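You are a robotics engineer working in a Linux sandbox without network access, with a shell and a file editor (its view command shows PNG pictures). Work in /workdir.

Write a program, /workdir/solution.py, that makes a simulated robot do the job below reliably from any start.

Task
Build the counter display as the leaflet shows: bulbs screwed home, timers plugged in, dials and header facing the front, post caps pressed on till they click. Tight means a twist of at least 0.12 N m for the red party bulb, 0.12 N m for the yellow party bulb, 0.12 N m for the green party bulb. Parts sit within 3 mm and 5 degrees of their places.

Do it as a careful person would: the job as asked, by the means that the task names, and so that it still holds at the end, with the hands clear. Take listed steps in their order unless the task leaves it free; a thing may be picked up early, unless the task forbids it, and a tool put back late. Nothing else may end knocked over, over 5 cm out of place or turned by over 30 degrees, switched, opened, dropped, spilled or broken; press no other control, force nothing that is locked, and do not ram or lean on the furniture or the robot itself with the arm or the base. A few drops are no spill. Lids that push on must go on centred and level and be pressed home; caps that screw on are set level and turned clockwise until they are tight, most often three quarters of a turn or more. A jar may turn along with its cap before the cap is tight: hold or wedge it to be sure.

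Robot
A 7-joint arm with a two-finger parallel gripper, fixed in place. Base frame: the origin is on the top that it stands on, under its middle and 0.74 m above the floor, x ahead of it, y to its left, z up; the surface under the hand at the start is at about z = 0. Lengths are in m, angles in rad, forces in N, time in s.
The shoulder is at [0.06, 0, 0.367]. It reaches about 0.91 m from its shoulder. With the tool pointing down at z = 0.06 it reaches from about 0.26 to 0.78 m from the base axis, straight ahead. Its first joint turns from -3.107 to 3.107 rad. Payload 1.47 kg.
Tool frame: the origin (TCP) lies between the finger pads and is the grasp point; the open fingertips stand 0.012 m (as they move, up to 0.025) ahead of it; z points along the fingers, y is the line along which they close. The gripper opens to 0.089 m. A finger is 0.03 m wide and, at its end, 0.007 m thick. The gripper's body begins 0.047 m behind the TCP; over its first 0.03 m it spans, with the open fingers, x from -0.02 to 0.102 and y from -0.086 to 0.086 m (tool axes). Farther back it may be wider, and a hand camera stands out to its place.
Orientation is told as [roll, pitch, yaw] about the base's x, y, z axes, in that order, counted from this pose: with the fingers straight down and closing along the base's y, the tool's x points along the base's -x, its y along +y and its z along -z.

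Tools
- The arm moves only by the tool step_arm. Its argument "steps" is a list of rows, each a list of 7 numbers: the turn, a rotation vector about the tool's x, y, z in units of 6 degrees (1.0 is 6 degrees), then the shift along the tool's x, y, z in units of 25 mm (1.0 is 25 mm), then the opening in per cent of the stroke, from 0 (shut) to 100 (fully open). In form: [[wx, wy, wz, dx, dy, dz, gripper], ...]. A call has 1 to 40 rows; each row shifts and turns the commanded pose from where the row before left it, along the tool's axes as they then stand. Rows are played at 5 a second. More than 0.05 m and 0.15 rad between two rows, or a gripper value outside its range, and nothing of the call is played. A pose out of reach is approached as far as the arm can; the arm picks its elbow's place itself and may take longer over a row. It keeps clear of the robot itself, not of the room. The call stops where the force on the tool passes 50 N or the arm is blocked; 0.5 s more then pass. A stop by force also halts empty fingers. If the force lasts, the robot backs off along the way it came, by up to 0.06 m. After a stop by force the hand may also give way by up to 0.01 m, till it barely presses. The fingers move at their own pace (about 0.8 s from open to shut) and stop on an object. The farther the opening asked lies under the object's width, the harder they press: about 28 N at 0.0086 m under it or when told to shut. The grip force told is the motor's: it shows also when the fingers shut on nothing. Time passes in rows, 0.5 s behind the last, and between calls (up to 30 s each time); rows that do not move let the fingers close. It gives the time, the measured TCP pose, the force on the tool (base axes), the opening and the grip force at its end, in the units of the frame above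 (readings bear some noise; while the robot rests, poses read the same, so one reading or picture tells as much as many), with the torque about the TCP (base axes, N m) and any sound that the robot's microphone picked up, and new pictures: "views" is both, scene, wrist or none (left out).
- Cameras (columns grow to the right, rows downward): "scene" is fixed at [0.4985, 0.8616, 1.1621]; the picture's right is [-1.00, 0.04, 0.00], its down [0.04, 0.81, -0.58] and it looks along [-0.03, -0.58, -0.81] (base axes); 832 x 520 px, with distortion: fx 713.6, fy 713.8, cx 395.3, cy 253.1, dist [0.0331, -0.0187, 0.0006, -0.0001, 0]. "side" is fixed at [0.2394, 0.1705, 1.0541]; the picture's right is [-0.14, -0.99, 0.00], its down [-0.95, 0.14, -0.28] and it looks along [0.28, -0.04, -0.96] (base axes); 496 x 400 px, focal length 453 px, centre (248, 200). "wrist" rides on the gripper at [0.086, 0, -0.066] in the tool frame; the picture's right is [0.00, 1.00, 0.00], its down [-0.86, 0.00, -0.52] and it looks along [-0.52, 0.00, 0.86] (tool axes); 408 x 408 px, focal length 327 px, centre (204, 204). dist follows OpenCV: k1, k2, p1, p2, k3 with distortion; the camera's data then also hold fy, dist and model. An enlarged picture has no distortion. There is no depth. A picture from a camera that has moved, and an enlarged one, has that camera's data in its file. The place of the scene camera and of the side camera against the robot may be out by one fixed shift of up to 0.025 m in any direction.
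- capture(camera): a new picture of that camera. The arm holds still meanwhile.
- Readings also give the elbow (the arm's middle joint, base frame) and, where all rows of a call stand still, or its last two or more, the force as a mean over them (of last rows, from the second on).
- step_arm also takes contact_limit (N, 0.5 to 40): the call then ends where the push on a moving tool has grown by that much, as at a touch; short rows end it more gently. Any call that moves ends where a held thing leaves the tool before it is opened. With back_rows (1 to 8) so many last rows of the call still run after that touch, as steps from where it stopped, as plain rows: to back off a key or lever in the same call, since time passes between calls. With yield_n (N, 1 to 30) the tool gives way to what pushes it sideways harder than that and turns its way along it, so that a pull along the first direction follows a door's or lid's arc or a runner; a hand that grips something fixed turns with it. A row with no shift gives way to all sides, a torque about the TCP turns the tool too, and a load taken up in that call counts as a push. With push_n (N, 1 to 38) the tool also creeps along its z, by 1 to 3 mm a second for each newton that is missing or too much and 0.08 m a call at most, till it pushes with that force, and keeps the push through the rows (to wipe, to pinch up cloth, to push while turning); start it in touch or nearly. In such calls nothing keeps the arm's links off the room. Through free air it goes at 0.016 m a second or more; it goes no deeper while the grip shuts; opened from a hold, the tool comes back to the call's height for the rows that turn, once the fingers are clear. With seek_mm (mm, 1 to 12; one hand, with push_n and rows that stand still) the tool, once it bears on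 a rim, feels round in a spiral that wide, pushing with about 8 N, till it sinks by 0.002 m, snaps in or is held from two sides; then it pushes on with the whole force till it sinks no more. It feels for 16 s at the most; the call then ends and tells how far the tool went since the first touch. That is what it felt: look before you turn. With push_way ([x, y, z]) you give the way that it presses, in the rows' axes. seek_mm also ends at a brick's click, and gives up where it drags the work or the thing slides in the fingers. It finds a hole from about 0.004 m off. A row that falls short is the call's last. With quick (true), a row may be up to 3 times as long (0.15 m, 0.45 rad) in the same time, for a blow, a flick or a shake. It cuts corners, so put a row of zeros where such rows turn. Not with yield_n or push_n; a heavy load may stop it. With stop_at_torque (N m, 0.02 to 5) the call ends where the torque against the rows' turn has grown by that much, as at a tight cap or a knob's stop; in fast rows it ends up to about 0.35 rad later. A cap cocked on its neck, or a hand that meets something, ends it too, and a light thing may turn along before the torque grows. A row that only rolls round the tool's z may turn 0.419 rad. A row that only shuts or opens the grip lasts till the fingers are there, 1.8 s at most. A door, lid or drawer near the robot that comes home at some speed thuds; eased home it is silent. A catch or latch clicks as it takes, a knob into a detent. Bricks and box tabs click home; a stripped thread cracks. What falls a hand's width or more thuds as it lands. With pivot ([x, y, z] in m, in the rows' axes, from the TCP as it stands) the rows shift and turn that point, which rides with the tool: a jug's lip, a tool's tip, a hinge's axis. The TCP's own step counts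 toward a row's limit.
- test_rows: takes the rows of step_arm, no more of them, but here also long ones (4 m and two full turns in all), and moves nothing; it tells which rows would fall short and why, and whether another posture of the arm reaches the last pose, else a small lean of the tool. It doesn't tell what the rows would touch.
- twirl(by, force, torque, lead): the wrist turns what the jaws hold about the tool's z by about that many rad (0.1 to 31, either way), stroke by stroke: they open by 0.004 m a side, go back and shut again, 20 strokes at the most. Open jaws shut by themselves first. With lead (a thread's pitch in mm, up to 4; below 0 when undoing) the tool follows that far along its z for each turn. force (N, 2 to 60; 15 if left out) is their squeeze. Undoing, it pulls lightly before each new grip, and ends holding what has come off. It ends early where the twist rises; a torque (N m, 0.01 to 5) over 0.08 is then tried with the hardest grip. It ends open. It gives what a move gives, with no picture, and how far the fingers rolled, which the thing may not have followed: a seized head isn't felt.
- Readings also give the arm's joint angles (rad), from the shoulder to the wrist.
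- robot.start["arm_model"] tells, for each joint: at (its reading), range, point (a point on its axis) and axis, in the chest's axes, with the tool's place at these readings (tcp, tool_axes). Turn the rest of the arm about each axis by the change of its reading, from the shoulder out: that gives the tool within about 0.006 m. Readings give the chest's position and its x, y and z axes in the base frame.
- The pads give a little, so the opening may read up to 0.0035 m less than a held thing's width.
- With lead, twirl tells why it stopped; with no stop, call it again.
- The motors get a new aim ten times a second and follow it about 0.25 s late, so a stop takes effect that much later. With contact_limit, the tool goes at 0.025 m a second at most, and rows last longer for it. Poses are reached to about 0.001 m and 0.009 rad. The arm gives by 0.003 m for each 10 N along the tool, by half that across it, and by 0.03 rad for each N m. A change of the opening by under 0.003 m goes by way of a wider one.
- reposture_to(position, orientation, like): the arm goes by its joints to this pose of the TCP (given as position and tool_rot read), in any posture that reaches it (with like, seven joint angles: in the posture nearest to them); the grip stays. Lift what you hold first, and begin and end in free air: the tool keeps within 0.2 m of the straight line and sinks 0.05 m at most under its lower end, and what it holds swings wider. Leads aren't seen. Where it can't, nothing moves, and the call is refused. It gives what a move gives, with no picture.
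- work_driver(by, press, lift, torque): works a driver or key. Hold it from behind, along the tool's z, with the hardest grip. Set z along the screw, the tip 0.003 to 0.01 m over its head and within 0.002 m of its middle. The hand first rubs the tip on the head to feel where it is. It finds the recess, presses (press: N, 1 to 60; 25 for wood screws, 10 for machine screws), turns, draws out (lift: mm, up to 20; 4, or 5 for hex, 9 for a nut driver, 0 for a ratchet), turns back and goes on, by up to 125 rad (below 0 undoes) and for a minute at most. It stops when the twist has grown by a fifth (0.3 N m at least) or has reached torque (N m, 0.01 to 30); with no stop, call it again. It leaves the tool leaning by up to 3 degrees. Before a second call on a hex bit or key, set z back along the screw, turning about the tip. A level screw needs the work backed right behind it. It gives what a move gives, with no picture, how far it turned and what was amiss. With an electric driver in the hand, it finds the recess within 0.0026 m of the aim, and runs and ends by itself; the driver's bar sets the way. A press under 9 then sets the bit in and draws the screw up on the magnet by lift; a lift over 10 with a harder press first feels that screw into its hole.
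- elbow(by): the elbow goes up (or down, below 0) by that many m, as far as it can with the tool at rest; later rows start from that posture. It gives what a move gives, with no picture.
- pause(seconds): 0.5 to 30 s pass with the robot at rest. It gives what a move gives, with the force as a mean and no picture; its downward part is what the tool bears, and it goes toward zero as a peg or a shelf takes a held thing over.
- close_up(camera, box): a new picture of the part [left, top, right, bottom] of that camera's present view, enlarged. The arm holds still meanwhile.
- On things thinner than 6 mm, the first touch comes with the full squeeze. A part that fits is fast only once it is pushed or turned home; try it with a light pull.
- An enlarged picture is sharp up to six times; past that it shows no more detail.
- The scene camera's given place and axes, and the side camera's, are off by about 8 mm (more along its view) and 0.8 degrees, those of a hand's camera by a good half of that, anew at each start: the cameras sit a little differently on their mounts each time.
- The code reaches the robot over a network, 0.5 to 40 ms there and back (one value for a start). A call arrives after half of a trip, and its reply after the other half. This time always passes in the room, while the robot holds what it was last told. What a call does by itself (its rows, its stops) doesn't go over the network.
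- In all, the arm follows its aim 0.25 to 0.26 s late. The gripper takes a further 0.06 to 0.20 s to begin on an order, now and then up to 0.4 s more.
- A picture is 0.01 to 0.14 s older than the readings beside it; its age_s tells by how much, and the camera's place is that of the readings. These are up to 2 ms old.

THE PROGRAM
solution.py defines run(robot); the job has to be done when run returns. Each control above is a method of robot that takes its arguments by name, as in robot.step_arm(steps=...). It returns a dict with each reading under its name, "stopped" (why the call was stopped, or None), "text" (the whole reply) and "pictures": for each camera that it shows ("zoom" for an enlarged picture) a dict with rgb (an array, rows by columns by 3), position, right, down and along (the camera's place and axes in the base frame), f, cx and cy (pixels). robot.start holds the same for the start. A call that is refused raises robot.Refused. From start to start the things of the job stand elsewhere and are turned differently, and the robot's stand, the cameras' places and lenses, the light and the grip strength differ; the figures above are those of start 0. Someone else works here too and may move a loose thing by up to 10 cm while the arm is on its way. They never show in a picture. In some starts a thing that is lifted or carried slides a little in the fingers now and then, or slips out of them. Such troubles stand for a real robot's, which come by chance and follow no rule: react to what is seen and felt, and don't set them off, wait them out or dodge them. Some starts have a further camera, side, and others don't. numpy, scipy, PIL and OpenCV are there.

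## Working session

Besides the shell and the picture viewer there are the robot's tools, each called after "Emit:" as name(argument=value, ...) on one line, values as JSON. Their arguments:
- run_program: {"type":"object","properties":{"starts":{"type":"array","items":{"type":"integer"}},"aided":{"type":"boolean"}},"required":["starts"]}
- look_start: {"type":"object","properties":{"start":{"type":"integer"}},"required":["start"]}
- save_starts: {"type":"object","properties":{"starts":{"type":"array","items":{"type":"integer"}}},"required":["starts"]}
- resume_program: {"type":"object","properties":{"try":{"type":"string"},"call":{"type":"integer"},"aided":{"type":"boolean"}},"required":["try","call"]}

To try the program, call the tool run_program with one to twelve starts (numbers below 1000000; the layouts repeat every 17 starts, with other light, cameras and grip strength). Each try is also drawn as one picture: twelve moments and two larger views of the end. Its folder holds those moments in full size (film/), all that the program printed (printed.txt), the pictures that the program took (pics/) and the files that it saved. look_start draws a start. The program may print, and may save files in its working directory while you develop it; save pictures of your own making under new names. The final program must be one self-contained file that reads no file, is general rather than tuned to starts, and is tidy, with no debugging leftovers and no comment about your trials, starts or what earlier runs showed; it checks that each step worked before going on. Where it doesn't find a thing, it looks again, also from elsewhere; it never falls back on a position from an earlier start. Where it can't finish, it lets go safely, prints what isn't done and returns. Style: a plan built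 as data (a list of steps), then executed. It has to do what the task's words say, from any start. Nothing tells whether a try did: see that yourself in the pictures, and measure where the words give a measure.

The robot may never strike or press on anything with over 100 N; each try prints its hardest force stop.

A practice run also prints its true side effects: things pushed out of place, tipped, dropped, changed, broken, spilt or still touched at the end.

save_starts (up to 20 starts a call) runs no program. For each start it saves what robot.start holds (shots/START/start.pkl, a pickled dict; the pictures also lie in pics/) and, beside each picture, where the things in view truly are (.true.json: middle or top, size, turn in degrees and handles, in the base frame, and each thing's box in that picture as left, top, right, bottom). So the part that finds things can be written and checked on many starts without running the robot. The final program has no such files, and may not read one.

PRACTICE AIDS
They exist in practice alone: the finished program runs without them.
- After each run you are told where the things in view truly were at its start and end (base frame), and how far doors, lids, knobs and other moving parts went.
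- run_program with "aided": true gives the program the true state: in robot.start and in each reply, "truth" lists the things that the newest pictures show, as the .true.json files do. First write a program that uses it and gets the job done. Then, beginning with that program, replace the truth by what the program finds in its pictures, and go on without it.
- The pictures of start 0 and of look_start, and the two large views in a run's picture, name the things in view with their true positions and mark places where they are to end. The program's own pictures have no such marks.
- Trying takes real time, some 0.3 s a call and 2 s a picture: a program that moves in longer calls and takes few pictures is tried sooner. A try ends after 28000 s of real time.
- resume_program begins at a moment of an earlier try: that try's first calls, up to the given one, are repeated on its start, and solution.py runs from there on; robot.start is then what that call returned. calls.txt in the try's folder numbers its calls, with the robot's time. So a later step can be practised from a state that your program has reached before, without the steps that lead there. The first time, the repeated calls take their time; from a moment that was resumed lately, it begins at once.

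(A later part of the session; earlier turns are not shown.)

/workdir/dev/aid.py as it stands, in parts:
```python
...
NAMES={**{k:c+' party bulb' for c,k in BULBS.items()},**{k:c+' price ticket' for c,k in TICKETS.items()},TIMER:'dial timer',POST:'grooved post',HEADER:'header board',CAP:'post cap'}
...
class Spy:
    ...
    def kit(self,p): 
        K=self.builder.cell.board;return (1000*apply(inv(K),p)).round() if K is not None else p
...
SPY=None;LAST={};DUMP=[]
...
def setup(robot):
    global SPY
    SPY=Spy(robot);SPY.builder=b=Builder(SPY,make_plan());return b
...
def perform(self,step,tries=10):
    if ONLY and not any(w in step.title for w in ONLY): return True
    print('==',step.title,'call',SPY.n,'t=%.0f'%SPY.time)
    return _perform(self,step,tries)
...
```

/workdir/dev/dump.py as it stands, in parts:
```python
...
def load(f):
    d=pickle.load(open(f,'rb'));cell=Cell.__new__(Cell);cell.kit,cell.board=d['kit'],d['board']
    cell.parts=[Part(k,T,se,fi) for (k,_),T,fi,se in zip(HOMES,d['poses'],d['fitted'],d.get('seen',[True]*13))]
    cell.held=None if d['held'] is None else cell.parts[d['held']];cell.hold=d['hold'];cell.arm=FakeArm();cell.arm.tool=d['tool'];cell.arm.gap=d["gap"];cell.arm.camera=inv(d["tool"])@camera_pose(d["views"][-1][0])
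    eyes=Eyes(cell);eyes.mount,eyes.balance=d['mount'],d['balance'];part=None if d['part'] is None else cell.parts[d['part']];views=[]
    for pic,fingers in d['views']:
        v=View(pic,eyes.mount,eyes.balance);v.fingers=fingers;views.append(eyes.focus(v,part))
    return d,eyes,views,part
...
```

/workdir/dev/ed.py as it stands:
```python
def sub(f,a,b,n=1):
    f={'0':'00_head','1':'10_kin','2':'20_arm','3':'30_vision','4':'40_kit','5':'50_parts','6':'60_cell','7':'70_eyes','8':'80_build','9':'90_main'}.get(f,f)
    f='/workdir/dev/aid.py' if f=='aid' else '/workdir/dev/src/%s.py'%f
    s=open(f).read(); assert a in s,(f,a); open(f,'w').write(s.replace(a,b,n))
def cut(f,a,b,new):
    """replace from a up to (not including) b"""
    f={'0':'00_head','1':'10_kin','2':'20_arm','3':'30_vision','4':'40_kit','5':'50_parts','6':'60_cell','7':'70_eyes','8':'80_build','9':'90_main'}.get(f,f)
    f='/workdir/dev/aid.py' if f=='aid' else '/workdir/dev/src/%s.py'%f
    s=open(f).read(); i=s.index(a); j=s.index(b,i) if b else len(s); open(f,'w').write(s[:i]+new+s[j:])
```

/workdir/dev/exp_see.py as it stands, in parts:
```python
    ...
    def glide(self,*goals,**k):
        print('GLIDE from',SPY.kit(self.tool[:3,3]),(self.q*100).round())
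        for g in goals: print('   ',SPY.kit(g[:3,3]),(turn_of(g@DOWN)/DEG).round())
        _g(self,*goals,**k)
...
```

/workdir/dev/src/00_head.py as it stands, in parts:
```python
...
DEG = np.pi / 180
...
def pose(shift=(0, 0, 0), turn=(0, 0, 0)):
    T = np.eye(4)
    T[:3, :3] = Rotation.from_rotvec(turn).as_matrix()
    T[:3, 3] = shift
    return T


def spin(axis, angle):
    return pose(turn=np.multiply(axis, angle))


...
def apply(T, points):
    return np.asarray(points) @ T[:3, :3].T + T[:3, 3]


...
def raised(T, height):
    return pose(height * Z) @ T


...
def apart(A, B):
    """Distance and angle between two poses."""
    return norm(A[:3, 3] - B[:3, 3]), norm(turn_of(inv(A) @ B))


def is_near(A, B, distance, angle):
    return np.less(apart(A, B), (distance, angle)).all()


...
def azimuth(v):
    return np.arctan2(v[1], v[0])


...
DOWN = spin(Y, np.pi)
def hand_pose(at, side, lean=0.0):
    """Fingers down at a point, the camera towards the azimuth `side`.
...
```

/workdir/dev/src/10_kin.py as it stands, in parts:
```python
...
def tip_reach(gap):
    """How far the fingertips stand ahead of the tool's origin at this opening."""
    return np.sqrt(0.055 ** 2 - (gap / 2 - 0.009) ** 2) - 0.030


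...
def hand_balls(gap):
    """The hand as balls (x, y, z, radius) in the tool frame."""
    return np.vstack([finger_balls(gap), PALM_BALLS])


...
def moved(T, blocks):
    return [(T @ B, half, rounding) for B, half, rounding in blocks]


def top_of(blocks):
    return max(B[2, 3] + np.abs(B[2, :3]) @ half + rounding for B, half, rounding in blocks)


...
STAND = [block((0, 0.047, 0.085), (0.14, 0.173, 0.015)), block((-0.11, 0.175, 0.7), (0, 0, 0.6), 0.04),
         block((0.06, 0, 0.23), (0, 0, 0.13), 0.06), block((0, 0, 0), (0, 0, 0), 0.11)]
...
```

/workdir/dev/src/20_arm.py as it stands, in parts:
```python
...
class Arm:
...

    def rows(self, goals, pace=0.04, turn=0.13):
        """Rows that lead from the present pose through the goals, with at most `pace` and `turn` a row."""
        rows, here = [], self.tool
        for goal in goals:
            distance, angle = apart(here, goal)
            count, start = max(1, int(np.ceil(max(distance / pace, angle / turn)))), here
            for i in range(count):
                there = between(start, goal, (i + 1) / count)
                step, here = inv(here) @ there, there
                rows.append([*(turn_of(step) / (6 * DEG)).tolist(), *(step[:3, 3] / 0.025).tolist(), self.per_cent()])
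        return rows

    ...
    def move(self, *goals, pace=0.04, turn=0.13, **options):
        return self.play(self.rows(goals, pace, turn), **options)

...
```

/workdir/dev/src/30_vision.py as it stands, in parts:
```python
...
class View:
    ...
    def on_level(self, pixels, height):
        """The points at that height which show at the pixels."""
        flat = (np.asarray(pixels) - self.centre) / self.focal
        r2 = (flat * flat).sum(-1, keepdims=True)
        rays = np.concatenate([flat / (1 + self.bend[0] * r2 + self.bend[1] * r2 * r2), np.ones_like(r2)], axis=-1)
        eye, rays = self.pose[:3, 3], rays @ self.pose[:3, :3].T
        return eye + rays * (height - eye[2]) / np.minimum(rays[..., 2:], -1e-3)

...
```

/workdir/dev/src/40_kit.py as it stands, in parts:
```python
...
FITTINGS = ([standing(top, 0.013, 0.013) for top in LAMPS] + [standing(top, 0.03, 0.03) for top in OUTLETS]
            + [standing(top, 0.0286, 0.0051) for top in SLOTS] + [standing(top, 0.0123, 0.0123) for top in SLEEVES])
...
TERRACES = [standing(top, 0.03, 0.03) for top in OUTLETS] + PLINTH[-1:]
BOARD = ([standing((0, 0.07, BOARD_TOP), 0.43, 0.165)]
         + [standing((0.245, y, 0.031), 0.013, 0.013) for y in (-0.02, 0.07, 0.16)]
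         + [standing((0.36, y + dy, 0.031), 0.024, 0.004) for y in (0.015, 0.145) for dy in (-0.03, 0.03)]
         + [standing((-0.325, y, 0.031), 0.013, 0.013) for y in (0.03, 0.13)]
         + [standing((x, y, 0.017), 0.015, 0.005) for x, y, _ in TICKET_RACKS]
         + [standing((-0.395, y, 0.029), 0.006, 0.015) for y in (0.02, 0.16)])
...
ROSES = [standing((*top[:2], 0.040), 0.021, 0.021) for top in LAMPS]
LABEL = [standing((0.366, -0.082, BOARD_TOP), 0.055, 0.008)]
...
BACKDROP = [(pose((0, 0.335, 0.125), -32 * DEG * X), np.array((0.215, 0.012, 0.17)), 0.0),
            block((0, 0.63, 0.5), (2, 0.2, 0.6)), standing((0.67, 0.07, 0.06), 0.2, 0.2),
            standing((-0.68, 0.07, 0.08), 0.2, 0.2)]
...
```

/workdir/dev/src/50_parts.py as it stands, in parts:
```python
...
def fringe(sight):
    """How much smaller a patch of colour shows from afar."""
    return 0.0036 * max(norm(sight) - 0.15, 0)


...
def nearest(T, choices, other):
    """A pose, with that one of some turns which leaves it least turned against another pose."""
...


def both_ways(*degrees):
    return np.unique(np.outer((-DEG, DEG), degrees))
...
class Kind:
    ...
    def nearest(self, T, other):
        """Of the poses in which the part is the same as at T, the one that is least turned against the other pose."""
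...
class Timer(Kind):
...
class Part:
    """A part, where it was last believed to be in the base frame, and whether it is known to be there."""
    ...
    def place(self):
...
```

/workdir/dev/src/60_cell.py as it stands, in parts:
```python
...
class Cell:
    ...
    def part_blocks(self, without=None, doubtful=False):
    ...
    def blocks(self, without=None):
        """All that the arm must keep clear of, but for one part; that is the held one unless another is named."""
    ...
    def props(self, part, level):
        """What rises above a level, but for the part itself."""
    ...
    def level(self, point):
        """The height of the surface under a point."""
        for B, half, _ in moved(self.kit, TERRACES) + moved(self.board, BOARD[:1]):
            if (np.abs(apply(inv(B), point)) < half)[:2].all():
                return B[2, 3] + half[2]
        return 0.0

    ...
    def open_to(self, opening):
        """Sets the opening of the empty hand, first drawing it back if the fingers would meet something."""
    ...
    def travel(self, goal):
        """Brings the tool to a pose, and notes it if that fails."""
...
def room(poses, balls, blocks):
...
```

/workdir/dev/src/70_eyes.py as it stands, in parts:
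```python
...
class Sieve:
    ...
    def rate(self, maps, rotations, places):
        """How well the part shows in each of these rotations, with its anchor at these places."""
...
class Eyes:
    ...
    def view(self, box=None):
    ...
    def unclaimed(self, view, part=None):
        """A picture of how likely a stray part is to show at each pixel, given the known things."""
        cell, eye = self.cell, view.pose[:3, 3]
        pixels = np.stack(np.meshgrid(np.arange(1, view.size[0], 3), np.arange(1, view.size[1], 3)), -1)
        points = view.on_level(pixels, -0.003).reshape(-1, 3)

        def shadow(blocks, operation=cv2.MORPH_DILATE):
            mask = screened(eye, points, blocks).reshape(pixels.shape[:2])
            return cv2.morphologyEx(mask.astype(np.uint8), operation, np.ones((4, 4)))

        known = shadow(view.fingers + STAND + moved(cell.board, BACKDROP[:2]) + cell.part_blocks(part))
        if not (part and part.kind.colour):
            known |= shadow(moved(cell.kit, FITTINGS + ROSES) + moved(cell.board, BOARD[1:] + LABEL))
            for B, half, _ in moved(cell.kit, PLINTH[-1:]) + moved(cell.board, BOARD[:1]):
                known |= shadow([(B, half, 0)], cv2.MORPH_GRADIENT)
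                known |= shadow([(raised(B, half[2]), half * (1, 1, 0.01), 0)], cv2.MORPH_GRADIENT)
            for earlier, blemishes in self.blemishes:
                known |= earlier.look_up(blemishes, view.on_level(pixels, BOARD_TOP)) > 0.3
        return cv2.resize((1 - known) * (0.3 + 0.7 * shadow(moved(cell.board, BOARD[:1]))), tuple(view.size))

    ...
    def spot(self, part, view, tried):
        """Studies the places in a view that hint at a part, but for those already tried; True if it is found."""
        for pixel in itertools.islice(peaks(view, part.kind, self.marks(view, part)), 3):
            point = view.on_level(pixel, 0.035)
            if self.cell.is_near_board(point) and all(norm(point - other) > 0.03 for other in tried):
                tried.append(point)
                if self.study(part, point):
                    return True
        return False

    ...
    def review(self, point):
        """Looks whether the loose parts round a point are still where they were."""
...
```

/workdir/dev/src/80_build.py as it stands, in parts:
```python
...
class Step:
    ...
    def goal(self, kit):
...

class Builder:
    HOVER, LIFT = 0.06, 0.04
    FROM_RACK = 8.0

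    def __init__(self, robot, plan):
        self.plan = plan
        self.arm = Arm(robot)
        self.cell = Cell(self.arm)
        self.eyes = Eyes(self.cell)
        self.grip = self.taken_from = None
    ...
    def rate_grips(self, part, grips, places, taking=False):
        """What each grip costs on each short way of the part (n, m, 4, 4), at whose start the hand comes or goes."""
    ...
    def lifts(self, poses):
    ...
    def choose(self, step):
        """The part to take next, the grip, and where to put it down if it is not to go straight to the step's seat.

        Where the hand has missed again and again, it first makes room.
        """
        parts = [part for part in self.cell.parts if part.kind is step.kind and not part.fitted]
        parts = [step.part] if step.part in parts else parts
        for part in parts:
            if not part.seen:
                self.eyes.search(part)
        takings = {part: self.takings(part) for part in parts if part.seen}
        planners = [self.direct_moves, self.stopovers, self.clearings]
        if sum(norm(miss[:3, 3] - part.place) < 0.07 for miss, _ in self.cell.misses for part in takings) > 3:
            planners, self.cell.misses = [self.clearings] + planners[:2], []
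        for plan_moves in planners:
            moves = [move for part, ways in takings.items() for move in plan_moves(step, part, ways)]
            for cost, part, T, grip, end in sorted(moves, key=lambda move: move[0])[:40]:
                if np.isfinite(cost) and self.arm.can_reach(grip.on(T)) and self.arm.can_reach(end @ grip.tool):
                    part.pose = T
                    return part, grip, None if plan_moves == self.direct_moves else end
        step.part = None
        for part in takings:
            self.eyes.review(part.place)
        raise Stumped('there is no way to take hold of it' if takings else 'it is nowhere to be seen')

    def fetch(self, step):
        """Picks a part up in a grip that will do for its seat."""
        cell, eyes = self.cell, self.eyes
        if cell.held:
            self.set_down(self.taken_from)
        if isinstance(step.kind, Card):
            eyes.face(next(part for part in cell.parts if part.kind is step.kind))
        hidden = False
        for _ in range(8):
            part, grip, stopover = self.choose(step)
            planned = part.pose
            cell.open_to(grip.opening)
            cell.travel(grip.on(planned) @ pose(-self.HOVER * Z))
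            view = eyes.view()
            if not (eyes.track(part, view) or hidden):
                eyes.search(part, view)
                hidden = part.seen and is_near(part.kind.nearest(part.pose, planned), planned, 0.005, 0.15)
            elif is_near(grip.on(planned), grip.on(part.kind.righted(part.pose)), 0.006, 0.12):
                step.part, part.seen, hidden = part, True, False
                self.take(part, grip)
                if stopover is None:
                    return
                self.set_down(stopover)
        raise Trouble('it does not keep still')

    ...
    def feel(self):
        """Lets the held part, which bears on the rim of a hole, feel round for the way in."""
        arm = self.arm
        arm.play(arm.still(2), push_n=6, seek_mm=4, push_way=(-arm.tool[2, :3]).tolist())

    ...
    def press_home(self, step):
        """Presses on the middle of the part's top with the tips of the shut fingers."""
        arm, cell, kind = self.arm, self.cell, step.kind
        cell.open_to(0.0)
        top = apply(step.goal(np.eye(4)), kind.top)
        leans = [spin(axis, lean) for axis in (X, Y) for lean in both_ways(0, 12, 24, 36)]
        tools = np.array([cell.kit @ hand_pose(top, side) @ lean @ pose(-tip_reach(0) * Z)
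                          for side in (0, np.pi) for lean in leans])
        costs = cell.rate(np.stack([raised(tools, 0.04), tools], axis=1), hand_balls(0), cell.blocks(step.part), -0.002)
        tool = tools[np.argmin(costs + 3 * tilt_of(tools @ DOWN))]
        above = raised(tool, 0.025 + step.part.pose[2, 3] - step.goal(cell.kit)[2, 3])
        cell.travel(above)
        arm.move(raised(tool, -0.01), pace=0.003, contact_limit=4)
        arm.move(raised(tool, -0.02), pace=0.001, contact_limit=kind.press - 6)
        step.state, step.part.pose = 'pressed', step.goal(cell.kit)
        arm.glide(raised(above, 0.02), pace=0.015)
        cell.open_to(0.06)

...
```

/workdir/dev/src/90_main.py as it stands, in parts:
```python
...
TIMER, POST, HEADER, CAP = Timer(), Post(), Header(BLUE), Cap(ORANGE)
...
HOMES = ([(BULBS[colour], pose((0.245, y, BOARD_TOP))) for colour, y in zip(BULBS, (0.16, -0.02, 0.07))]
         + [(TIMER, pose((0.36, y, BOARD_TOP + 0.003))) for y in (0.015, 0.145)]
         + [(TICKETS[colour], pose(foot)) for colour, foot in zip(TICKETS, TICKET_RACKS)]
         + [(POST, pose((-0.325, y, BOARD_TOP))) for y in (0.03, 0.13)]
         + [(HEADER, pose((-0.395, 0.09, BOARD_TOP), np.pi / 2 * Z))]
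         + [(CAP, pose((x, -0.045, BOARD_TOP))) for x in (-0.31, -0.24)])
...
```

```bash
cd /workdir; cat > dev/exp_base.py <<'E'
def restore(robot,f):
    b=setup(robot);cell=b.cell;ST=pickle.load(open('/workdir/runs/'+f,'rb'))
    cell.kit,cell.board=ST['kit'],ST['board'];b.eyes.mount,b.eyes.balance=ST['mount'],ST['balance'];b.arm.camera=ST['camera'];b.arm.sightings=30
    cell.parts=[Part(k,T,se,fi) for (k,_),T,fi,se in zip(HOMES,ST['poses'],ST['fitted'],ST['seen'])];SPY.things=ST['truth'];b.arm.opening=b.arm.gap
    for s in b.plan:
        for p in cell.parts:
            if p.fitted and p.kind is s.kind and apart(p.pose,s.goal(cell.kit))[0]<.01: s.part,s.state=p,'done'
    return b
def true_of(part):
    t=min([t for t in SPY.things if t['name']==NAMES[part.kind]],key=lambda t:norm(part.place-t['centre']));return '%s yaw %s tilt %s'%(1000*apply(inv(SPY.builder.cell.kit),t['centre']),t['yaw'],t['tilt'])
E
cat > dev/exp_drag.py <<'E'
def run(robot):
    b=restore(robot,'052_start221/d0401_spot6.pkl');cell,arm=b.cell,b.arm;part=cell.parts[6];part.seen=True
    print('start',true_of(part))
    top=np.r_[part.place[:2],top_of(moved(part.pose,part.kind.blocks))]
    for lean_ax,lean,shift,turn in ((X,0,(-.008,-.004,0),0),(X,0,(0,0,0),.3),(Y,.4,(.008,0,0),0),(X,.4,(-.008,0,0),0),(X,.4,(0,0,0),-.3)):
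        cell.open_to(0)
        tools=np.array([hand_pose(top,s)@spin(lean_ax,l)@pose(-tip_reach(0)*Z) for s in np.arange(12)*30*DEG for l in (lean,-lean)])
        costs=cell.rate(np.stack([raised(tools,.04),raised(tools,.008)],1),hand_balls(0),cell.blocks(part))
        tool=tools[costs.argmin()];print('cost',costs.min())
        cell.travel(raised(tool,.03));arm.move(raised(tool,-.005),pace=.002,contact_limit=2)
        d=cell.kit[:3,:3]@shift;M=pose(top+d,turn*Z)@pose(-top);t0=arm.tool
        r=arm.move(M@arm.tool,pace=.002,turn=.04,push_n=3,push_way=(-arm.tool[2,:3]).tolist());print(r,arm.stopped,arm.force,1000*cell.kit[:3,:3].T@(arm.tool-t0)[:3,3])
        arm.glide(raised(arm.tool,.06));cell.open_to(.06);v=b.eyes.view();print('after',lean_ax,lean,shift,turn,true_of(part))
        t=min([t for t in SPY.things if t['name']==NAMES[part.kind]],key=lambda t:norm(part.place-t['centre']));top[:2]=t['centre'][:2]
E
bash dev/build.sh dev/aid.py dev/exp_base.py dev/exp_drag.py; cat dev/build.sh
```

```text
#!/bin/bash
# build.sh [experiment.py]: concatenates the sources (and an experiment that overrides run) into solution.py
cd /workdir; cat dev/src/*.py $@ > solution.py; python3 -m pyflakes solution.py 2>/dev/null; python3 -c "import ast;ast.parse(open('solution.py').read())"
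```

Emit:
resume_program(try="052_start221", call=399, aided=true)

```text
start 221: the program ran to its end; ended at 746 s after 42 calls; force stops 0; side effects: none; picture: runs/053_start221/film.png
truly, at the start (base frame, m): grooved post middle [0.694, 0.289, 0.098], turned -135.0 degrees; grooved post middle [0.764, 0.218, 0.098], turned -135.0 degrees; header board middle [0.786, 0.296, 0.074], turned -45.0 degrees; red price ticket middle [0.697, 0.173, 0.027], turned -135.0 degrees; yellow price ticket middle [0.747, 0.123, 0.027], turned -135.0 degrees; green price ticket middle [0.648, 0.222, 0.027], turned -135.0 degrees; post cap middle [0.63, 0.332, 0.018], turned -135.0 degrees; post cap middle [0.581, 0.282, 0.018], turned -135.0 degrees; red party bulb middle [0.372, -0.223, 0.048], turned -34.0 degrees; yellow party bulb middle [0.255, -0.078, 0.048], turned -135.0 degrees; green party bulb middle [0.319, -0.142, 0.048], turned -135.0 degrees; dial timer middle [0.199, -0.185, 0.04], turned -135.0 degrees; dial timer middle [0.291, -0.276, 0.04], turned -135.0 degrees; display plinth middle [0.443, 0.081, 0.04], turned -135.0 degrees; display kit board middle [0.492, 0.031, 0.019], turned -135.0 degrees; display leaflet middle [0.698, -0.151, 0.133], turned -135.0 degrees
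truly, at the end (base frame, m): grooved post middle [0.694, 0.289, 0.098], turned -135.0 degrees; grooved post middle [0.765, 0.219, 0.098], turned -135.0 degrees; header board middle [0.786, 0.296, 0.074], turned -45.0 degrees; red price ticket middle [0.447, 0.178, 0.053], turned 44.0 degrees; yellow price ticket middle [0.44, 0.122, 0.037], turned -175.0 degrees; green price ticket middle [0.648, 0.222, 0.027], turned -135.0 degrees; post cap middle [0.63, 0.332, 0.018], turned -135.0 degrees; post cap middle [0.581, 0.282, 0.018], turned -135.0 degrees; red party bulb middle [0.496, 0.127, 0.083], turned 30.0 degrees; yellow party bulb middle [0.445, 0.076, 0.083], turned -102.0 degrees; green party bulb middle [0.394, 0.026, 0.083], turned -141.0 degrees; dial timer middle [0.322, -0.008, 0.066], turned -135.0 degrees; dial timer middle [0.532, 0.201, 0.066], turned -135.0 degrees; display plinth middle [0.442, 0.08, 0.04], turned -135.0 degrees; display kit board middle [0.492, 0.031, 0.019], turned -135.0 degrees; display leaflet middle [0.698, -0.151, 0.133], turned -135.0 degrees
start [-26.1 -31.5  37. ] yaw -161.0 tilt 90
cost inf
True None [ 0.8  0.1 -0.4] [-7.6 -4.5 -1.8]
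after [1. 0. 0.] 0 (-0.008, -0.004, 0) 0 [-26.1 -31.5  37. ] yaw -161.0 tilt 90
cost inf
True None [-1.9  1.2  3.6] [ 0.9 -0.4 -0.3]
after [1. 0. 0.] 0 (0, 0, 0) 0.3 [-26.1 -31.5  37. ] yaw -161.0 tilt 90
cost 0.2977088410135299
  ~moved 21 step_arm t=718 yellow price ticket [-26. -31.  37.] -> [-20. -31.  37.] yaw -161.0 -160.0 tilt 90 tcp [-22. -40.  66.]
True None [0.7 0.1 2.9] [ 6.8 -0.3 -0. ]
after [0. 1. 0.] 0.4 (0.008, 0, 0) 0 [-19.8 -32.2  37. ] yaw -160.0 tilt 90
cost 0.15973517102070509
  ~moved 30 step_arm t=732 yellow price ticket [-20. -31.  37.] -> [-27. -30.  36.] yaw -160.0 -160.0 tilt 90 tcp [-33. -38.  62.]
True None [-0.4 -0.6  3.2] [-7.6  0.1 -0.6]
after [1. 0. 0.] 0.4 (-0.008, 0, 0) 0 [-26.8 -30.8  37. ] yaw -160.0 tilt 90
cost 0.12014714604042762
True None [-0.2  0.1  3.6] [-1.3  2.2 -0.3]
after [1. 0. 0.] 0.4 (0, 0, 0) -0.3 [-27.5 -31.5  37. ] yaw -175.0 tilt 90
```

```bash
cd /workdir/dev; cp -r src bak/src_052; cat > /tmp/e.py <<'E'
import sys; sys.path.insert(0,'/workdir/dev')
from ed import *
sub('8','''        for part in takings:
            self.eyes.review(part.place)
        raise Stumped''','''        for part in takings:
            believed = part.pose
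            self.eyes.review(part.place)
            if part.seen and is_near(part.kind.nearest(part.pose, believed), believed, 0.005, 0.1):
                self.drag(part)
        raise Stumped''')
sub('8','''    def fetch(self, step):
''','''    def slides(self, part):
        """Motions in which a part can slide over the surface under it; first those that open the most grips on it."""
        cell, kind, place = self.cell, part.kind, part.place
        level = -top_of(moved(DOWN @ part.pose, kind.blocks))
        motions = np.array([[pose(place + share * length * turn[:3, 0], share * angle * Z) @ pose(-place)
                             for share in np.linspace(0, 1, 9)]
                            for turn in turns(12) for length in (0.006, 0.015, 0.03, 0.06) for angle in both_ways(0, 35)
                            if abs(cell.level(place + (length + 0.01) * turn[:3, 0]) - level) < 0.012])
        if not len(motions):
            return []
        gaps = room((motions @ part.pose).reshape(-1, 4, 4), kind.balls, cell.props(part, level)).reshape(-1, 9)
        free = gaps.min(1) > min(gaps[0, 0], 0.001) - 0.001
        motions, gaps = motions[free, -1], gaps[free, -1]
        counts = [np.isfinite(self.rate_grips(part, kind.grips, self.lifts(M @ part.pose @ kind.alike), True)).sum()
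                  for M in motions]
        return motions[np.argsort(-np.sqrt(counts) - 50 * gaps)]

    def drag(self, part):
        """Draws a part that cannot be gripped into the open, under the tips of the shut fingers."""
        arm, cell = self.arm, self.cell
        tools = fingertips_on((*part.place[:2], top_of(moved(part.pose, part.kind.blocks))), np.arange(12) * 30 * DEG)
        for motion in self.slides(part)[:20]:
            paths = np.stack([raised(tools, self.LIFT), raised(tools, 0.008), raised(motion @ tools, 0.008)], axis=1)
            costs = cell.rate(paths, hand_balls(0), cell.blocks(part), 0.006) + np.abs(tools[:, 2, :2]) @ (3, 1)
            if np.isfinite(costs.min()):
                tool = tools[costs.argmin()]
                cell.open_to(0.0)
                cell.travel(raised(tool, self.LIFT))
                arm.move(raised(tool, -0.02), pace=0.002, contact_limit=2)
                arm.move(motion @ arm.tool, pace=0.002, turn=0.04, push_n=3, push_way=arm.downward())
                arm.glide(raised(arm.tool, self.LIFT), pace=0.01)
                part.pose = motion @ part.pose
                return self.eyes.review(part.place)

    def fetch(self, step):
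''')
sub('8','push_way=(-arm.tool[2, :3]).tolist()','push_way=arm.downward()')
sub('2','''    def rows(self''','''    def downward(self):
        """Which way is down, in the tool's axes."""
        return (-self.tool[2, :3]).tolist()

    def rows(self''')
cut('8','        top = apply(step.goal(np.eye(4)), kind.top)','        costs = cell.rate(np.stack([raised(tools, 0.04), tools]','''        tools = fingertips_on(apply(step.goal(cell.kit), kind.top), azimuth(cell.kit[:, 0]) + np.array((0, np.pi)))
''')
sub('8','''class Builder:
''','''def fingertips_on(point, sides):
    """Poses of the shut hand, upright and leaning, with its tips on a point."""
    return np.array([hand_pose(point, side) @ spin(axis, lean) @ pose(-tip_reach(0) * Z)
                     for side in sides for axis in (X, Y) for lean in both_ways(0, 12, 24, 36)])


class Builder:
''')
cut('6','        for B, half, _ in moved(self.kit, TERRACES)','        return 0.0','''        timers = [moved(part.pose, Timer.blocks)[0] for part in self.parts if part.fitted and part.kind is TIMER]
        for B, half, rounding in timers + moved(self.kit, TERRACES) + moved(self.board, BOARD[:1]):
            if (np.abs(apply(inv(B), point)) < half + rounding)[:2].all():
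                return B[2, 3] + half[2] + rounding
''')
sub('6','part.fitted and part.kind is TIMER]','part.fitted and type(part.kind) is Timer]')
sub('7','''        known = shadow(view.fingers + STAND + moved(cell.board, BACKDROP[:2]) + cell.part_blocks(part))
        if not (part and part.kind.colour):
            known |= shadow(moved(cell.kit, FITTINGS + ROSES) + moved(cell.board, BOARD[1:] + LABEL))
''','''        coloured = [piece for other in cell.parts if other.seen and other.kind.colour and other is not part
                    for piece in moved(other.pose, other.kind.blocks)]
        known = shadow(view.fingers + STAND + moved(cell.board, BACKDROP[:2]) + coloured)
        if not (part and part.kind.colour):
            known |= shadow(moved(cell.kit, FITTINGS + ROSES) + moved(cell.board, BOARD[1:] + LABEL))
            known |= shadow(cell.part_blocks(part))
''')
sub('7','''            point = view.on_level(pixel, 0.035)
''','''            point = view.on_level(pixel, 0.1 if self.cell.level(view.on_level(pixel, 0.1)) > 0.08 else 0.035)
''')
E
python /tmp/e.py; cd ..; cat > dev/exp_res.py <<'E'
CASES={221:('052_start221/d0399_spot6.pkl',6),235:('052_start235/d0311_spot5.pkl',5),227:('052_start227/d0148_spot2.pkl',2),225:('052_start225/d0278_spot5.pkl',5)}
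_drag=Builder.drag
def drag(self,part):
    t=time.process_time();print(' drag from',true_of(part));_drag(self,part);print(' drag to',true_of(part),'cpu %.0f'%(time.process_time()-t))
Builder.drag=drag
def run(robot):
    f,i=min(CASES.values(),key=lambda c:norm(pickle.load(open('/workdir/runs/'+c[0],'rb'))['tool'][:3,3]-robot.start['position']))
    b=restore(robot,f);print(f);b.cell.parts[i].seen=b.cell.parts[i].seen and 'lost' not in f
    print('RESULT',b.perform(b.plan[i]))
E
bash dev/build.sh dev/aid.py dev/exp_base.py dev/exp_res.py; grep -n "red price ticket\|red ticket" runs/052_start219/printed.txt | head -12 | cut -c1-170; ls runs/052_start219 | grep "spot5" | tr '\n' ' '
```

```text
8: spot 13 red price ticket True err [-0.5  0.3  0. ] yaw 0 tilt 1.1/0 sup 0.89 n 42
269:== slot in the red ticket call 572 t=1015
270: spot 575 red price ticket True err [-0.7 -0.6  0. ] yaw 0 tilt 0.8/0 sup 0.97 n 77
272: spot 581 red price ticket True err [-0.4  0.3  0. ] yaw 0 tilt 0.7/0 sup 0.95 n 76
273:  ~moved 586 step_arm t=1036 red price ticket [-243.  114.  166.] -> [-150.   -3.  107.] yaw -90.0 -89.0 tilt 1 tcp [-96. -51. 180.]
275:slot in the red ticket: by hand
276: spot 590 red price ticket False err [ 53.  -44.3 -54. ] yaw -1 tilt 0.1/1 sup 0.14 n 10
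277: spot 590 red price ticket False err [ 75.9 -44.2 -54. ] yaw -1 tilt 0.1/1 sup 0.19 n 17
278: spot 590 red price ticket False err [ 53.  -44.3 -54. ] yaw -1 tilt 0.1/1 sup 0.14 n 10
279: find 590 red price ticket False err [ 53.  -44.3 -54. ] yaw -1 tilt 0.1/1 cpu 0.1
280: spot 593 red price ticket False err [ 53.  -44.3 -54. ] yaw -1 tilt 0.1/1 sup 0.12 n 5
281: find 593 red price ticket False err [ 53.  -44.3 -54. ] yaw -1 tilt 0.1/1 cpu 0.1
d0013_spot5.pkl d0575_spot5.pkl d0581_spot5.pkl d0590_spot5.pkl d0593_spot5.pkl d0595_spot5.pkl d0597_spot5.pkl d0599_spot5.pkl d0601_spot5.pkl d0603_spot5.pkl d0608_spot5.pkl d0612_spot5.pkl d0615_spot5.pkl d0619_spot5.pkl d0621_spot5.pkl d0627_spot5.pkl d0629_spot5.pkl d0631_spot5.pkl d0633_spot5.pkl d0635_spot5.pkl d0637_spot5.pkl d0641_spot5.pkl d0643_spot5.pkl d0645_spot5.pkl d0647_spot5.pkl d0649_spot5.pkl d0651_spot5.pkl d0656_spot5.pkl d0660_spot5.pkl d0663_spot5.pkl d0667_spot5.pkl d0669_spot5.pkl d0675_spot5.pkl d0677_spot5.pkl d0679_spot5.pkl d0681_spot5.pkl d0683_spot5.pkl d0685_spot5.pkl d0689_spot5.pkl d0691_spot5.pkl d0693_spot5.pkl d0695_spot5.pkl d0697_spot5.pkl d0699_spot5.pkl d0704_spot5.pkl d0708_spot5.pkl d0711_spot5.pkl d0715_spot5.pkl d0717_spot5.pkl d0719_spot5.pkl d0721_spot5.pkl d0723_spot5.pkl d0725_spot5.pkl d0727_spot5.pkl d0781_spot5.pkl d0786_spot5.pkl d0788_spot5.pkl d0792_spot5.pkl d0794_spot5.pkl d0796_spot5.pkl d0798_spot5.pkl d0803_spot5.pkl d0807_spot5.pkl d0810_spot5.pkl d0814_spot5.pkl d0816_spot5.pkl d0822_spot5.pkl d0824_spot5.pkl d0826_spot5.pkl d0828_spot5.pkl d0830_spot5.pkl d0832_spot5.pkl d0836_spot5.pkl d0838_spot5.pkl d0842_spot5.pkl d0844_spot5.pkl d0846_spot5.pkl d0848_spot5.pkl d0853_spot5.pkl d0857_spot5.pkl d0860_spot5.pkl d0864_spot5.pkl d0866_spot5.pkl d0868_spot5.pkl d0870_spot5.pkl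 d0872_spot5.pkl d0874_spot5.pkl d0876_spot5.pkl d0878_spot5.pkl d0882_spot5.pkl d0884_spot5.pkl d0888_spot5.pkl d0890_spot5.pkl d0892_spot5.pkl d0894_spot5.pkl d0899_spot5.pkl d0903_spot5.pkl d0906_spot5.pkl d0910_spot5.pkl d0912_spot5.pkl d0918_spot5.pkl d0920_spot5.pkl d0922_spot5.pkl d0924_spot5.pkl d0926_spot5.pkl 
```

Emit:
resume_program(try="052_start221", call=399, aided=true)

```text
start 221: the program ran to its end; ended at 751 s after 40 calls; force stops 0; side effects: none; picture: runs/054_start221/film.png
truly, at the start (base frame, m): grooved post middle [0.694, 0.289, 0.098], turned -135.0 degrees; grooved post middle [0.764, 0.218, 0.098], turned -135.0 degrees; header board middle [0.786, 0.296, 0.074], turned -45.0 degrees; red price ticket middle [0.697, 0.173, 0.027], turned -135.0 degrees; yellow price ticket middle [0.747, 0.123, 0.027], turned -135.0 degrees; green price ticket middle [0.648, 0.222, 0.027], turned -135.0 degrees; post cap middle [0.63, 0.332, 0.018], turned -135.0 degrees; post cap middle [0.581, 0.282, 0.018], turned -135.0 degrees; red party bulb middle [0.372, -0.223, 0.048], turned -34.0 degrees; yellow party bulb middle [0.255, -0.078, 0.048], turned -135.0 degrees; green party bulb middle [0.319, -0.142, 0.048], turned -135.0 degrees; dial timer middle [0.199, -0.185, 0.04], turned -135.0 degrees; dial timer middle [0.291, -0.276, 0.04], turned -135.0 degrees; display plinth middle [0.443, 0.081, 0.04], turned -135.0 degrees; display kit board middle [0.492, 0.031, 0.019], turned -135.0 degrees; display leaflet middle [0.698, -0.151, 0.133], turned -135.0 degrees
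truly, at the end (base frame, m): grooved post middle [0.694, 0.289, 0.098], turned -135.0 degrees; grooved post middle [0.765, 0.219, 0.098], turned -135.0 degrees; header board middle [0.786, 0.296, 0.074], turned -45.0 degrees; red price ticket middle [0.447, 0.178, 0.053], turned 44.0 degrees; yellow price ticket middle [0.433, 0.114, 0.037], turned -160.0 degrees; green price ticket middle [0.648, 0.222, 0.027], turned -135.0 degrees; post cap middle [0.63, 0.332, 0.018], turned -135.0 degrees; post cap middle [0.581, 0.282, 0.018], turned -135.0 degrees; red party bulb middle [0.496, 0.127, 0.083], turned 30.0 degrees; yellow party bulb middle [0.445, 0.076, 0.083], turned -102.0 degrees; green party bulb middle [0.394, 0.026, 0.083], turned -141.0 degrees; dial timer middle [0.322, -0.008, 0.066], turned -135.0 degrees; dial timer middle [0.532, 0.201, 0.066], turned -135.0 degrees; display plinth middle [0.442, 0.08, 0.04], turned -135.0 degrees; display kit board middle [0.492, 0.031, 0.019], turned -135.0 degrees; display leaflet middle [0.698, -0.151, 0.133], turned -135.0 degrees
052_start221/d0399_spot6.pkl
== slot in the yellow ticket call 0 t=0
 spot 2 yellow price ticket True err [-0.1  0.2 -0.5] yaw 0 tilt 90.0/90 sup 0.82 n 50
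 drag from [-26.1 -31.5  37. ] yaw -161.0 tilt 90
  ~moved 7 step_arm t=701 yellow price ticket [-27. -32.  37.] -> [-31. -27.  37.] yaw -161.0 -161.0 tilt 90 tcp [-29. -35.  62.]
 spot 13 yellow price ticket True err [-0.6 -0.3 -0.5] yaw 0 tilt 90.0/90 sup 0.87 n 53
 drag to [-31.1 -28.   37. ] yaw -161.0 tilt 90 cpu 2
slot in the yellow ticket: there is no way to take hold of it
 spot 15 yellow price ticket True err [-0.8 -0.2 -0.5] yaw 0 tilt 90.0/90 sup 0.87 n 53
 drag from [-31.1 -28.   37. ] yaw -161.0 tilt 90
  ~moved 20 step_arm t=723 yellow price ticket [-31. -27.  37.] -> [-19. -31.  37.] yaw -161.0 -161.0 tilt 90 tcp [-15. -41.  61.]
 spot 26 yellow price ticket True err [-0.9  0.3 -0.5] yaw 0 tilt 90.0/90 sup 0.87 n 53
 drag to [-19.1 -31.5  37. ] yaw -161.0 tilt 90 cpu 2
slot in the yellow ticket: there is no way to take hold of it
 spot 28 yellow price ticket True err [-0.9  0.4 -0.5] yaw 0 tilt 90.0/90 sup 0.87 n 53
 drag from [-19.1 -31.5  37. ] yaw -161.0 tilt 90
 spot 40 yellow price ticket True err [-1.1 -1.2 -0.5] yaw 0 tilt 90.0/90 sup 0.92 n 56
 drag to [-16.9 -30.8  37. ] yaw -160.0 tilt 90 cpu 2
slot in the yellow ticket: there is no way to take hold of it
RESULT False
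```

Emit:
resume_program(try="052_start235", call=311, aided=true)

```text
start 235: the program ran to its end; ended at 543 s after 8 calls; force stops 0; side effects: none; picture: runs/055_start235/film.png
truly, at the start (base frame, m): grooved post middle [0.286, 0.345, 0.098], turned -90.0 degrees; grooved post middle [0.386, 0.345, 0.098], turned -90.0 degrees; header board middle [0.346, 0.415, 0.074], turned 0.0 degrees; red price ticket middle [0.371, 0.265, 0.027], turned -90.0 degrees; yellow price ticket middle [0.441, 0.265, 0.027], turned -90.0 degrees; green price ticket middle [0.301, 0.265, 0.027], turned -90.0 degrees; post cap middle [0.231, 0.336, 0.018], turned -117.0 degrees; post cap middle [0.211, 0.26, 0.018], turned -90.0 degrees; red party bulb middle [0.432, -0.241, 0.048], turned 42.0 degrees; yellow party bulb middle [0.236, -0.225, 0.048], turned -90.0 degrees; green party bulb middle [0.312, -0.244, 0.048], turned 47.0 degrees; dial timer middle [0.271, -0.34, 0.04], turned -90.0 degrees; dial timer middle [0.401, -0.34, 0.04], turned -90.0 degrees; display leaflet middle [0.596, 0.02, 0.133], turned -90.0 degrees; display kit board middle [0.326, 0.02, 0.019], turned -90.0 degrees; display plinth middle [0.256, 0.02, 0.04], turned -90.0 degrees
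truly, at the end (base frame, m): grooved post middle [0.286, 0.345, 0.098], turned -90.0 degrees; grooved post middle [0.386, 0.345, 0.098], turned -90.0 degrees; header board middle [0.346, 0.415, 0.074], turned 0.0 degrees; red price ticket middle [0.144, 0.192, 0.007], turned 0.0 degrees; yellow price ticket middle [0.441, 0.265, 0.027], turned -90.0 degrees; green price ticket middle [0.301, 0.265, 0.027], turned -90.0 degrees; post cap middle [0.231, 0.336, 0.018], turned -117.0 degrees; post cap middle [0.211, 0.26, 0.018], turned -90.0 degrees; red party bulb middle [0.259, 0.092, 0.083], turned -124.0 degrees; yellow party bulb middle [0.259, 0.02, 0.083], turned -41.0 degrees; green party bulb middle [0.258, -0.052, 0.083], turned 66.0 degrees; dial timer middle [0.231, -0.127, 0.067], turned -90.0 degrees; dial timer middle [0.233, 0.168, 0.066], turned -90.0 degrees; display plinth middle [0.254, 0.02, 0.04], turned -90.0 degrees; display kit board middle [0.326, 0.02, 0.019], turned -90.0 degrees; shipping label middle [0.243, 0.565, 0.075], turned -90.0 degrees
052_start235/d0311_spot5.pkl
== slot in the red ticket call 0 t=0
 spot 2 red price ticket True err [-0.5  0.4  0.8] yaw 0 tilt 90.1/90 sup 1.00 n 77
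 spot 4 red price ticket True err [-0.5  0.9  0.8] yaw 0 tilt 90.1/90 sup 0.66 n 40
 spot 4 post cap True err [-0.6  1.2  0. ] yaw 3 tilt 0.0/0 sup 0.91 n 40
 drag from [-171.7 -113.5    7. ] yaw 0.0 tilt 90
 drag to [-171.7 -113.5    7. ] yaw 0.0 tilt 90 cpu 1
slot in the red ticket: there is no way to take hold of it
 spot 6 red price ticket True err [-0.2  0.7  0.8] yaw 0 tilt 90.1/90 sup 0.77 n 47
 spot 6 post cap True err [-0.6  0.9  0. ] yaw 2 tilt 0.0/0 sup 0.89 n 39
 drag from [-171.7 -113.5    7. ] yaw 0.0 tilt 90
 drag to [-171.7 -113.5    7. ] yaw 0.0 tilt 90 cpu 1
slot in the red ticket: there is no way to take hold of it
 spot 8 red price ticket True err [-0.6  0.9  0.8] yaw -1 tilt 90.1/90 sup 0.69 n 42
 spot 8 post cap True err [-0.7  1.   0. ] yaw 3 tilt 0.0/0 sup 0.91 n 40
 drag from [-171.7 -113.5    7. ] yaw 0.0 tilt 90
 drag to [-171.7 -113.5    7. ] yaw 0.0 tilt 90 cpu 1
slot in the red ticket: there is no way to take hold of it
RESULT False
```

Emit:
resume_program(try="052_start227", call=148, aided=true)

```text
start 227: the program ran to its end; ended at 384 s after 65 calls; force stops 0; side effects: none; picture: runs/056_start227/film.png
truly, at the start (base frame, m): grooved post middle [0.658, 0.254, 0.098], turned -135.0 degrees; grooved post middle [0.729, 0.183, 0.098], turned -135.0 degrees; header board middle [0.75, 0.261, 0.074], turned -45.0 degrees; red price ticket middle [0.662, 0.137, 0.027], turned -135.0 degrees; yellow price ticket middle [0.711, 0.088, 0.027], turned -135.0 degrees; green price ticket middle [0.612, 0.187, 0.027], turned -135.0 degrees; post cap middle [0.595, 0.296, 0.018], turned -135.0 degrees; post cap middle [0.545, 0.233, 0.018], turned -40.0 degrees; red party bulb middle [0.347, -0.241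, 0.048], turned -135.0 degrees; yellow party bulb middle [0.22, -0.114, 0.048], turned -135.0 degrees; green party bulb middle [0.284, -0.178, 0.048], turned -135.0 degrees; dial timer middle [0.163, -0.22, 0.04], turned -135.0 degrees; dial timer middle [0.264, -0.314, 0.04], turned 11.0 degrees; display leaflet middle [0.647, -0.195, 0.133], turned -135.0 degrees; display kit board middle [0.457, -0.004, 0.019], turned -135.0 degrees; display plinth middle [0.407, 0.045, 0.04], turned -135.0 degrees
truly, at the end (base frame, m): grooved post middle [0.658, 0.254, 0.098], turned -135.0 degrees; grooved post middle [0.729, 0.183, 0.098], turned -135.0 degrees; header board middle [0.75, 0.261, 0.074], turned -45.0 degrees; red price ticket middle [0.662, 0.137, 0.027], turned -135.0 degrees; yellow price ticket middle [0.711, 0.088, 0.027], turned -135.0 degrees; green price ticket middle [0.612, 0.187, 0.027], turned -135.0 degrees; post cap middle [0.595, 0.296, 0.018], turned -135.0 degrees; post cap middle [0.545, 0.233, 0.018], turned -40.0 degrees; red party bulb middle [0.462, 0.093, 0.083], turned -72.0 degrees; yellow party bulb middle [0.411, 0.042, 0.083], turned -103.0 degrees; green party bulb middle [0.36, -0.009, 0.083], turned -38.0 degrees; dial timer middle [0.163, -0.22, 0.04], turned -135.0 degrees; dial timer middle [0.264, -0.314, 0.04], turned 11.0 degrees; display plinth middle [0.408, 0.045, 0.04], turned -135.0 degrees; display kit board middle [0.457, -0.004, 0.019], turned -135.0 degrees; display leaflet middle [0.647, -0.195, 0.133], turned -135.0 degrees
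052_start227/d0148_spot2.pkl
== screw in the green bulb call 0 t=0
 spot 2 green party bulb True err [-0.4 -0.4 -0.5] yaw - tilt 107.4/107 sup 0.92 n 93
 drag from [ 91.4 -19.   61. ] yaw 40.0 tilt 107
  ~moved 6 step_arm t=278 green party bulb [ 91. -19.  61.] -> [ 94. -18.  60.] yaw 40.0 37.0 tilt 103 tcp [ 88. -32. 102.]
  ~moved 7 step_arm t=280 green party bulb [ 94. -18.  60.] -> [ 90. -18.  61.] yaw 37.0 41.0 tilt 107 tcp [ 90. -34. 140.]
 spot 10 green party bulb True err [-0.3 -0.6 -0.4] yaw - tilt 107.4/107 sup 0.88 n 89
 drag to [ 90.6 -18.3  61. ] yaw 41.0 tilt 107 cpu 7
screw in the green bulb: there is no way to take hold of it
 choose 12  lean 53 seat 55 roll 0 w 45 
 spot 16 green party bulb True err [0.5 1.1 0.1] yaw - tilt 107.4/107 sup 1.00 n 39
 hold 23 foot shift [ 2.1  2.1 -0.4] turn [-1.   0.7 -1.5] err [-2.4 -0.4  0.1] yaw - tilt 1.8/2 sup 0.94 n 74
  plinth [-0.5 -0.7] sup 0.89 n 47
  touch 26 foot [71.8  6.7 58.9] goal [72.   5.  56.5] F [-2.5  0.8  0.9] M [ 2.1 21.9 -2. ] 
 sunk 27 11.7 of 11.5
 stroke 35 twist -0.01 F [-0.3 -8.9  0.2] gap 44.4 q7 1.49 tcp [ 74.4   7.  103.9] [0.09]
 stroke 39 twist 0.03 F [ 1.2 -8.5  0.3] gap 44.0 q7 1.51 tcp [ 74.2   6.5 104.6] [0.088]
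 stroke 43 twist 0.06 F [-1.1 -8.6  0.8] gap 43.8 q7 1.50 tcp [ 74.4   7.2 104.8] [0.087]
 stroke 47 twist 0.06 F [-0.1 -5.4  1.3] gap 44.5 q7 1.51 tcp [ 74.2   6.5 104.8] [0.086]
 stroke 51 twist 0.03 F [ 0.8 -9.3  0.2] gap 43.9 q7 1.50 tcp [ 74.6   6.8 104. ] [0.084]
 stroke 55 twist 0.04 F [ 0.3 -9.4 -0.5] gap 44.3 q7 1.52 tcp [ 74.2   6.7 104.2] [0.083]
  ~stopped 59 step_arm stopped in row 7: the torque grew by the amount asked; the commanded pose is now the measured one
 tight 59 twist -0.20 F [-0.1 -0.1  0.3] gap 43.8 q7 -0.78 tcp [ 71.6   5.8 105.6] [0.083]
  ~stopped 60 step_arm stopped in row 3: the torque grew by the amount asked; the commanded pose is now the measured one
 tight 60 twist -0.21 F [ 0.9  0.1 -0.5] gap 43.8 q7 -0.75 tcp [ 71.6   6.  105.5] [0.083]
 confirm 65 True views 1 0.31 err [-1.3  0.3  0. ] yaw - tilt 0.5/0 true off [1.4 0.3 0.5] sup 0.93 n 52
RESULT True
```

Emit:
resume_program(try="052_start225", call=278, aided=true)

```text
start 225: the program ran to its end; ended at 533 s after 36 calls; force stops 0; side effects: none; picture: runs/057_start225/film.png
truly, at the start (base frame, m): grooved post middle [0.286, 0.445, 0.098], turned -90.0 degrees; grooved post middle [0.386, 0.445, 0.098], turned -90.0 degrees; header board middle [0.346, 0.515, 0.074], turned 0.0 degrees; red price ticket middle [0.371, 0.365, 0.027], turned -90.0 degrees; yellow price ticket middle [0.441, 0.365, 0.027], turned -90.0 degrees; green price ticket middle [0.301, 0.365, 0.027], turned -90.0 degrees; post cap middle [0.218, 0.443, 0.018], turned 75.0 degrees; post cap middle [0.22, 0.342, 0.018], turned -111.0 degrees; red party bulb middle [0.416, -0.125, 0.048], turned -90.0 degrees; yellow party bulb middle [0.236, -0.125, 0.048], turned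 -90.0 degrees; green party bulb middle [0.326, -0.125, 0.048], turned -90.0 degrees; dial timer middle [0.271, -0.24, 0.04], turned -90.0 degrees; dial timer middle [0.39, -0.213, 0.036], turned 171.0 degrees; display leaflet middle [0.597, 0.118, 0.133], turned -90.0 degrees; display kit board middle [0.326, 0.12, 0.019], turned -90.0 degrees; display plinth middle [0.256, 0.12, 0.04], turned -90.0 degrees
truly, at the end (base frame, m): grooved post middle [0.286, 0.445, 0.098], turned -90.0 degrees; grooved post middle [0.386, 0.445, 0.098], turned -90.0 degrees; header board middle [0.346, 0.515, 0.074], turned 0.0 degrees; red price ticket middle [0.221, 0.186, 0.053], turned 87.0 degrees; yellow price ticket middle [0.441, 0.365, 0.027], turned -90.0 degrees; green price ticket middle [0.301, 0.365, 0.027], turned -90.0 degrees; post cap middle [0.218, 0.443, 0.018], turned 75.0 degrees; post cap middle [0.22, 0.342, 0.018], turned -111.0 degrees; red party bulb middle [0.26, 0.192, 0.083], turned -26.0 degrees; yellow party bulb middle [0.261, 0.12, 0.083], turned -25.0 degrees; green party bulb middle [0.261, 0.048, 0.083], turned -57.0 degrees; dial timer middle [0.233, 0.268, 0.066], turned -90.0 degrees; dial timer middle [0.234, -0.028, 0.066], turned -90.0 degrees; display plinth middle [0.256, 0.12, 0.04], turned -90.0 degrees; display kit board middle [0.326, 0.12, 0.019], turned -90.0 degrees; display leaflet middle [0.597, 0.118, 0.133], turned -90.0 degrees
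052_start225/d0278_spot5.pkl
== slot in the red ticket call 0 t=0
 spot 2 red price ticket True err [0.8 0.4 0.6] yaw 0 tilt 179.7/180 sup 0.91 n 53
 drag from [-50.4 -36.8  53. ] yaw 87.0 tilt 180
 spot 12 red price ticket True err [ 0.3 -0.1  0.6] yaw 0 tilt 179.7/180 sup 0.98 n 88
 drag to [-54.4 -35.8  53. ] yaw 86.0 tilt 180 cpu 1
slot in the red ticket: there is no way to take hold of it
 spot 14 red price ticket True err [ 0.3 -0.2  0.7] yaw 1 tilt 179.7/180 sup 0.99 n 89
 drag from [-54.4 -35.8  53. ] yaw 86.0 tilt 180
  ~moved 19 step_arm t=510 red price ticket [-55. -35.  53.] -> [-62. -36.  53.] yaw 86.0 87.0 tilt 180 tcp [-64. -45.  95.]
 spot 24 red price ticket True err [ 0.7 -0.6  0.7] yaw 0 tilt 179.7/180 sup 1.00 n 90
 drag to [-62.4 -35.8  53. ] yaw 87.0 tilt 180 cpu 2
slot in the red ticket: there is no way to take hold of it
 spot 26 red price ticket True err [ 0.6 -0.4  0.8] yaw 0 tilt 179.7/180 sup 1.00 n 90
 drag from [-62.4 -35.8  53. ] yaw 87.0 tilt 180
  ~moved 31 step_arm t=528 red price ticket [-62. -35.  53.] -> [-66. -34.  53.] yaw 87.0 87.0 tilt 176 tcp [-71. -41.  95.]
  ~moved 32 step_arm t=529 red price ticket [-66. -34.  53.] -> [-66. -35.  53.] yaw 87.0 87.0 tilt 180 tcp [-70. -42. 134.]
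 spot 36 red price ticket True err [0.4 0.1 0.9] yaw 0 tilt 179.7/180 sup 0.96 n 86
 drag to [-66.4 -35.8  53. ] yaw 87.0 tilt 180 cpu 2
slot in the red ticket: there is no way to take hold of it
RESULT False
```

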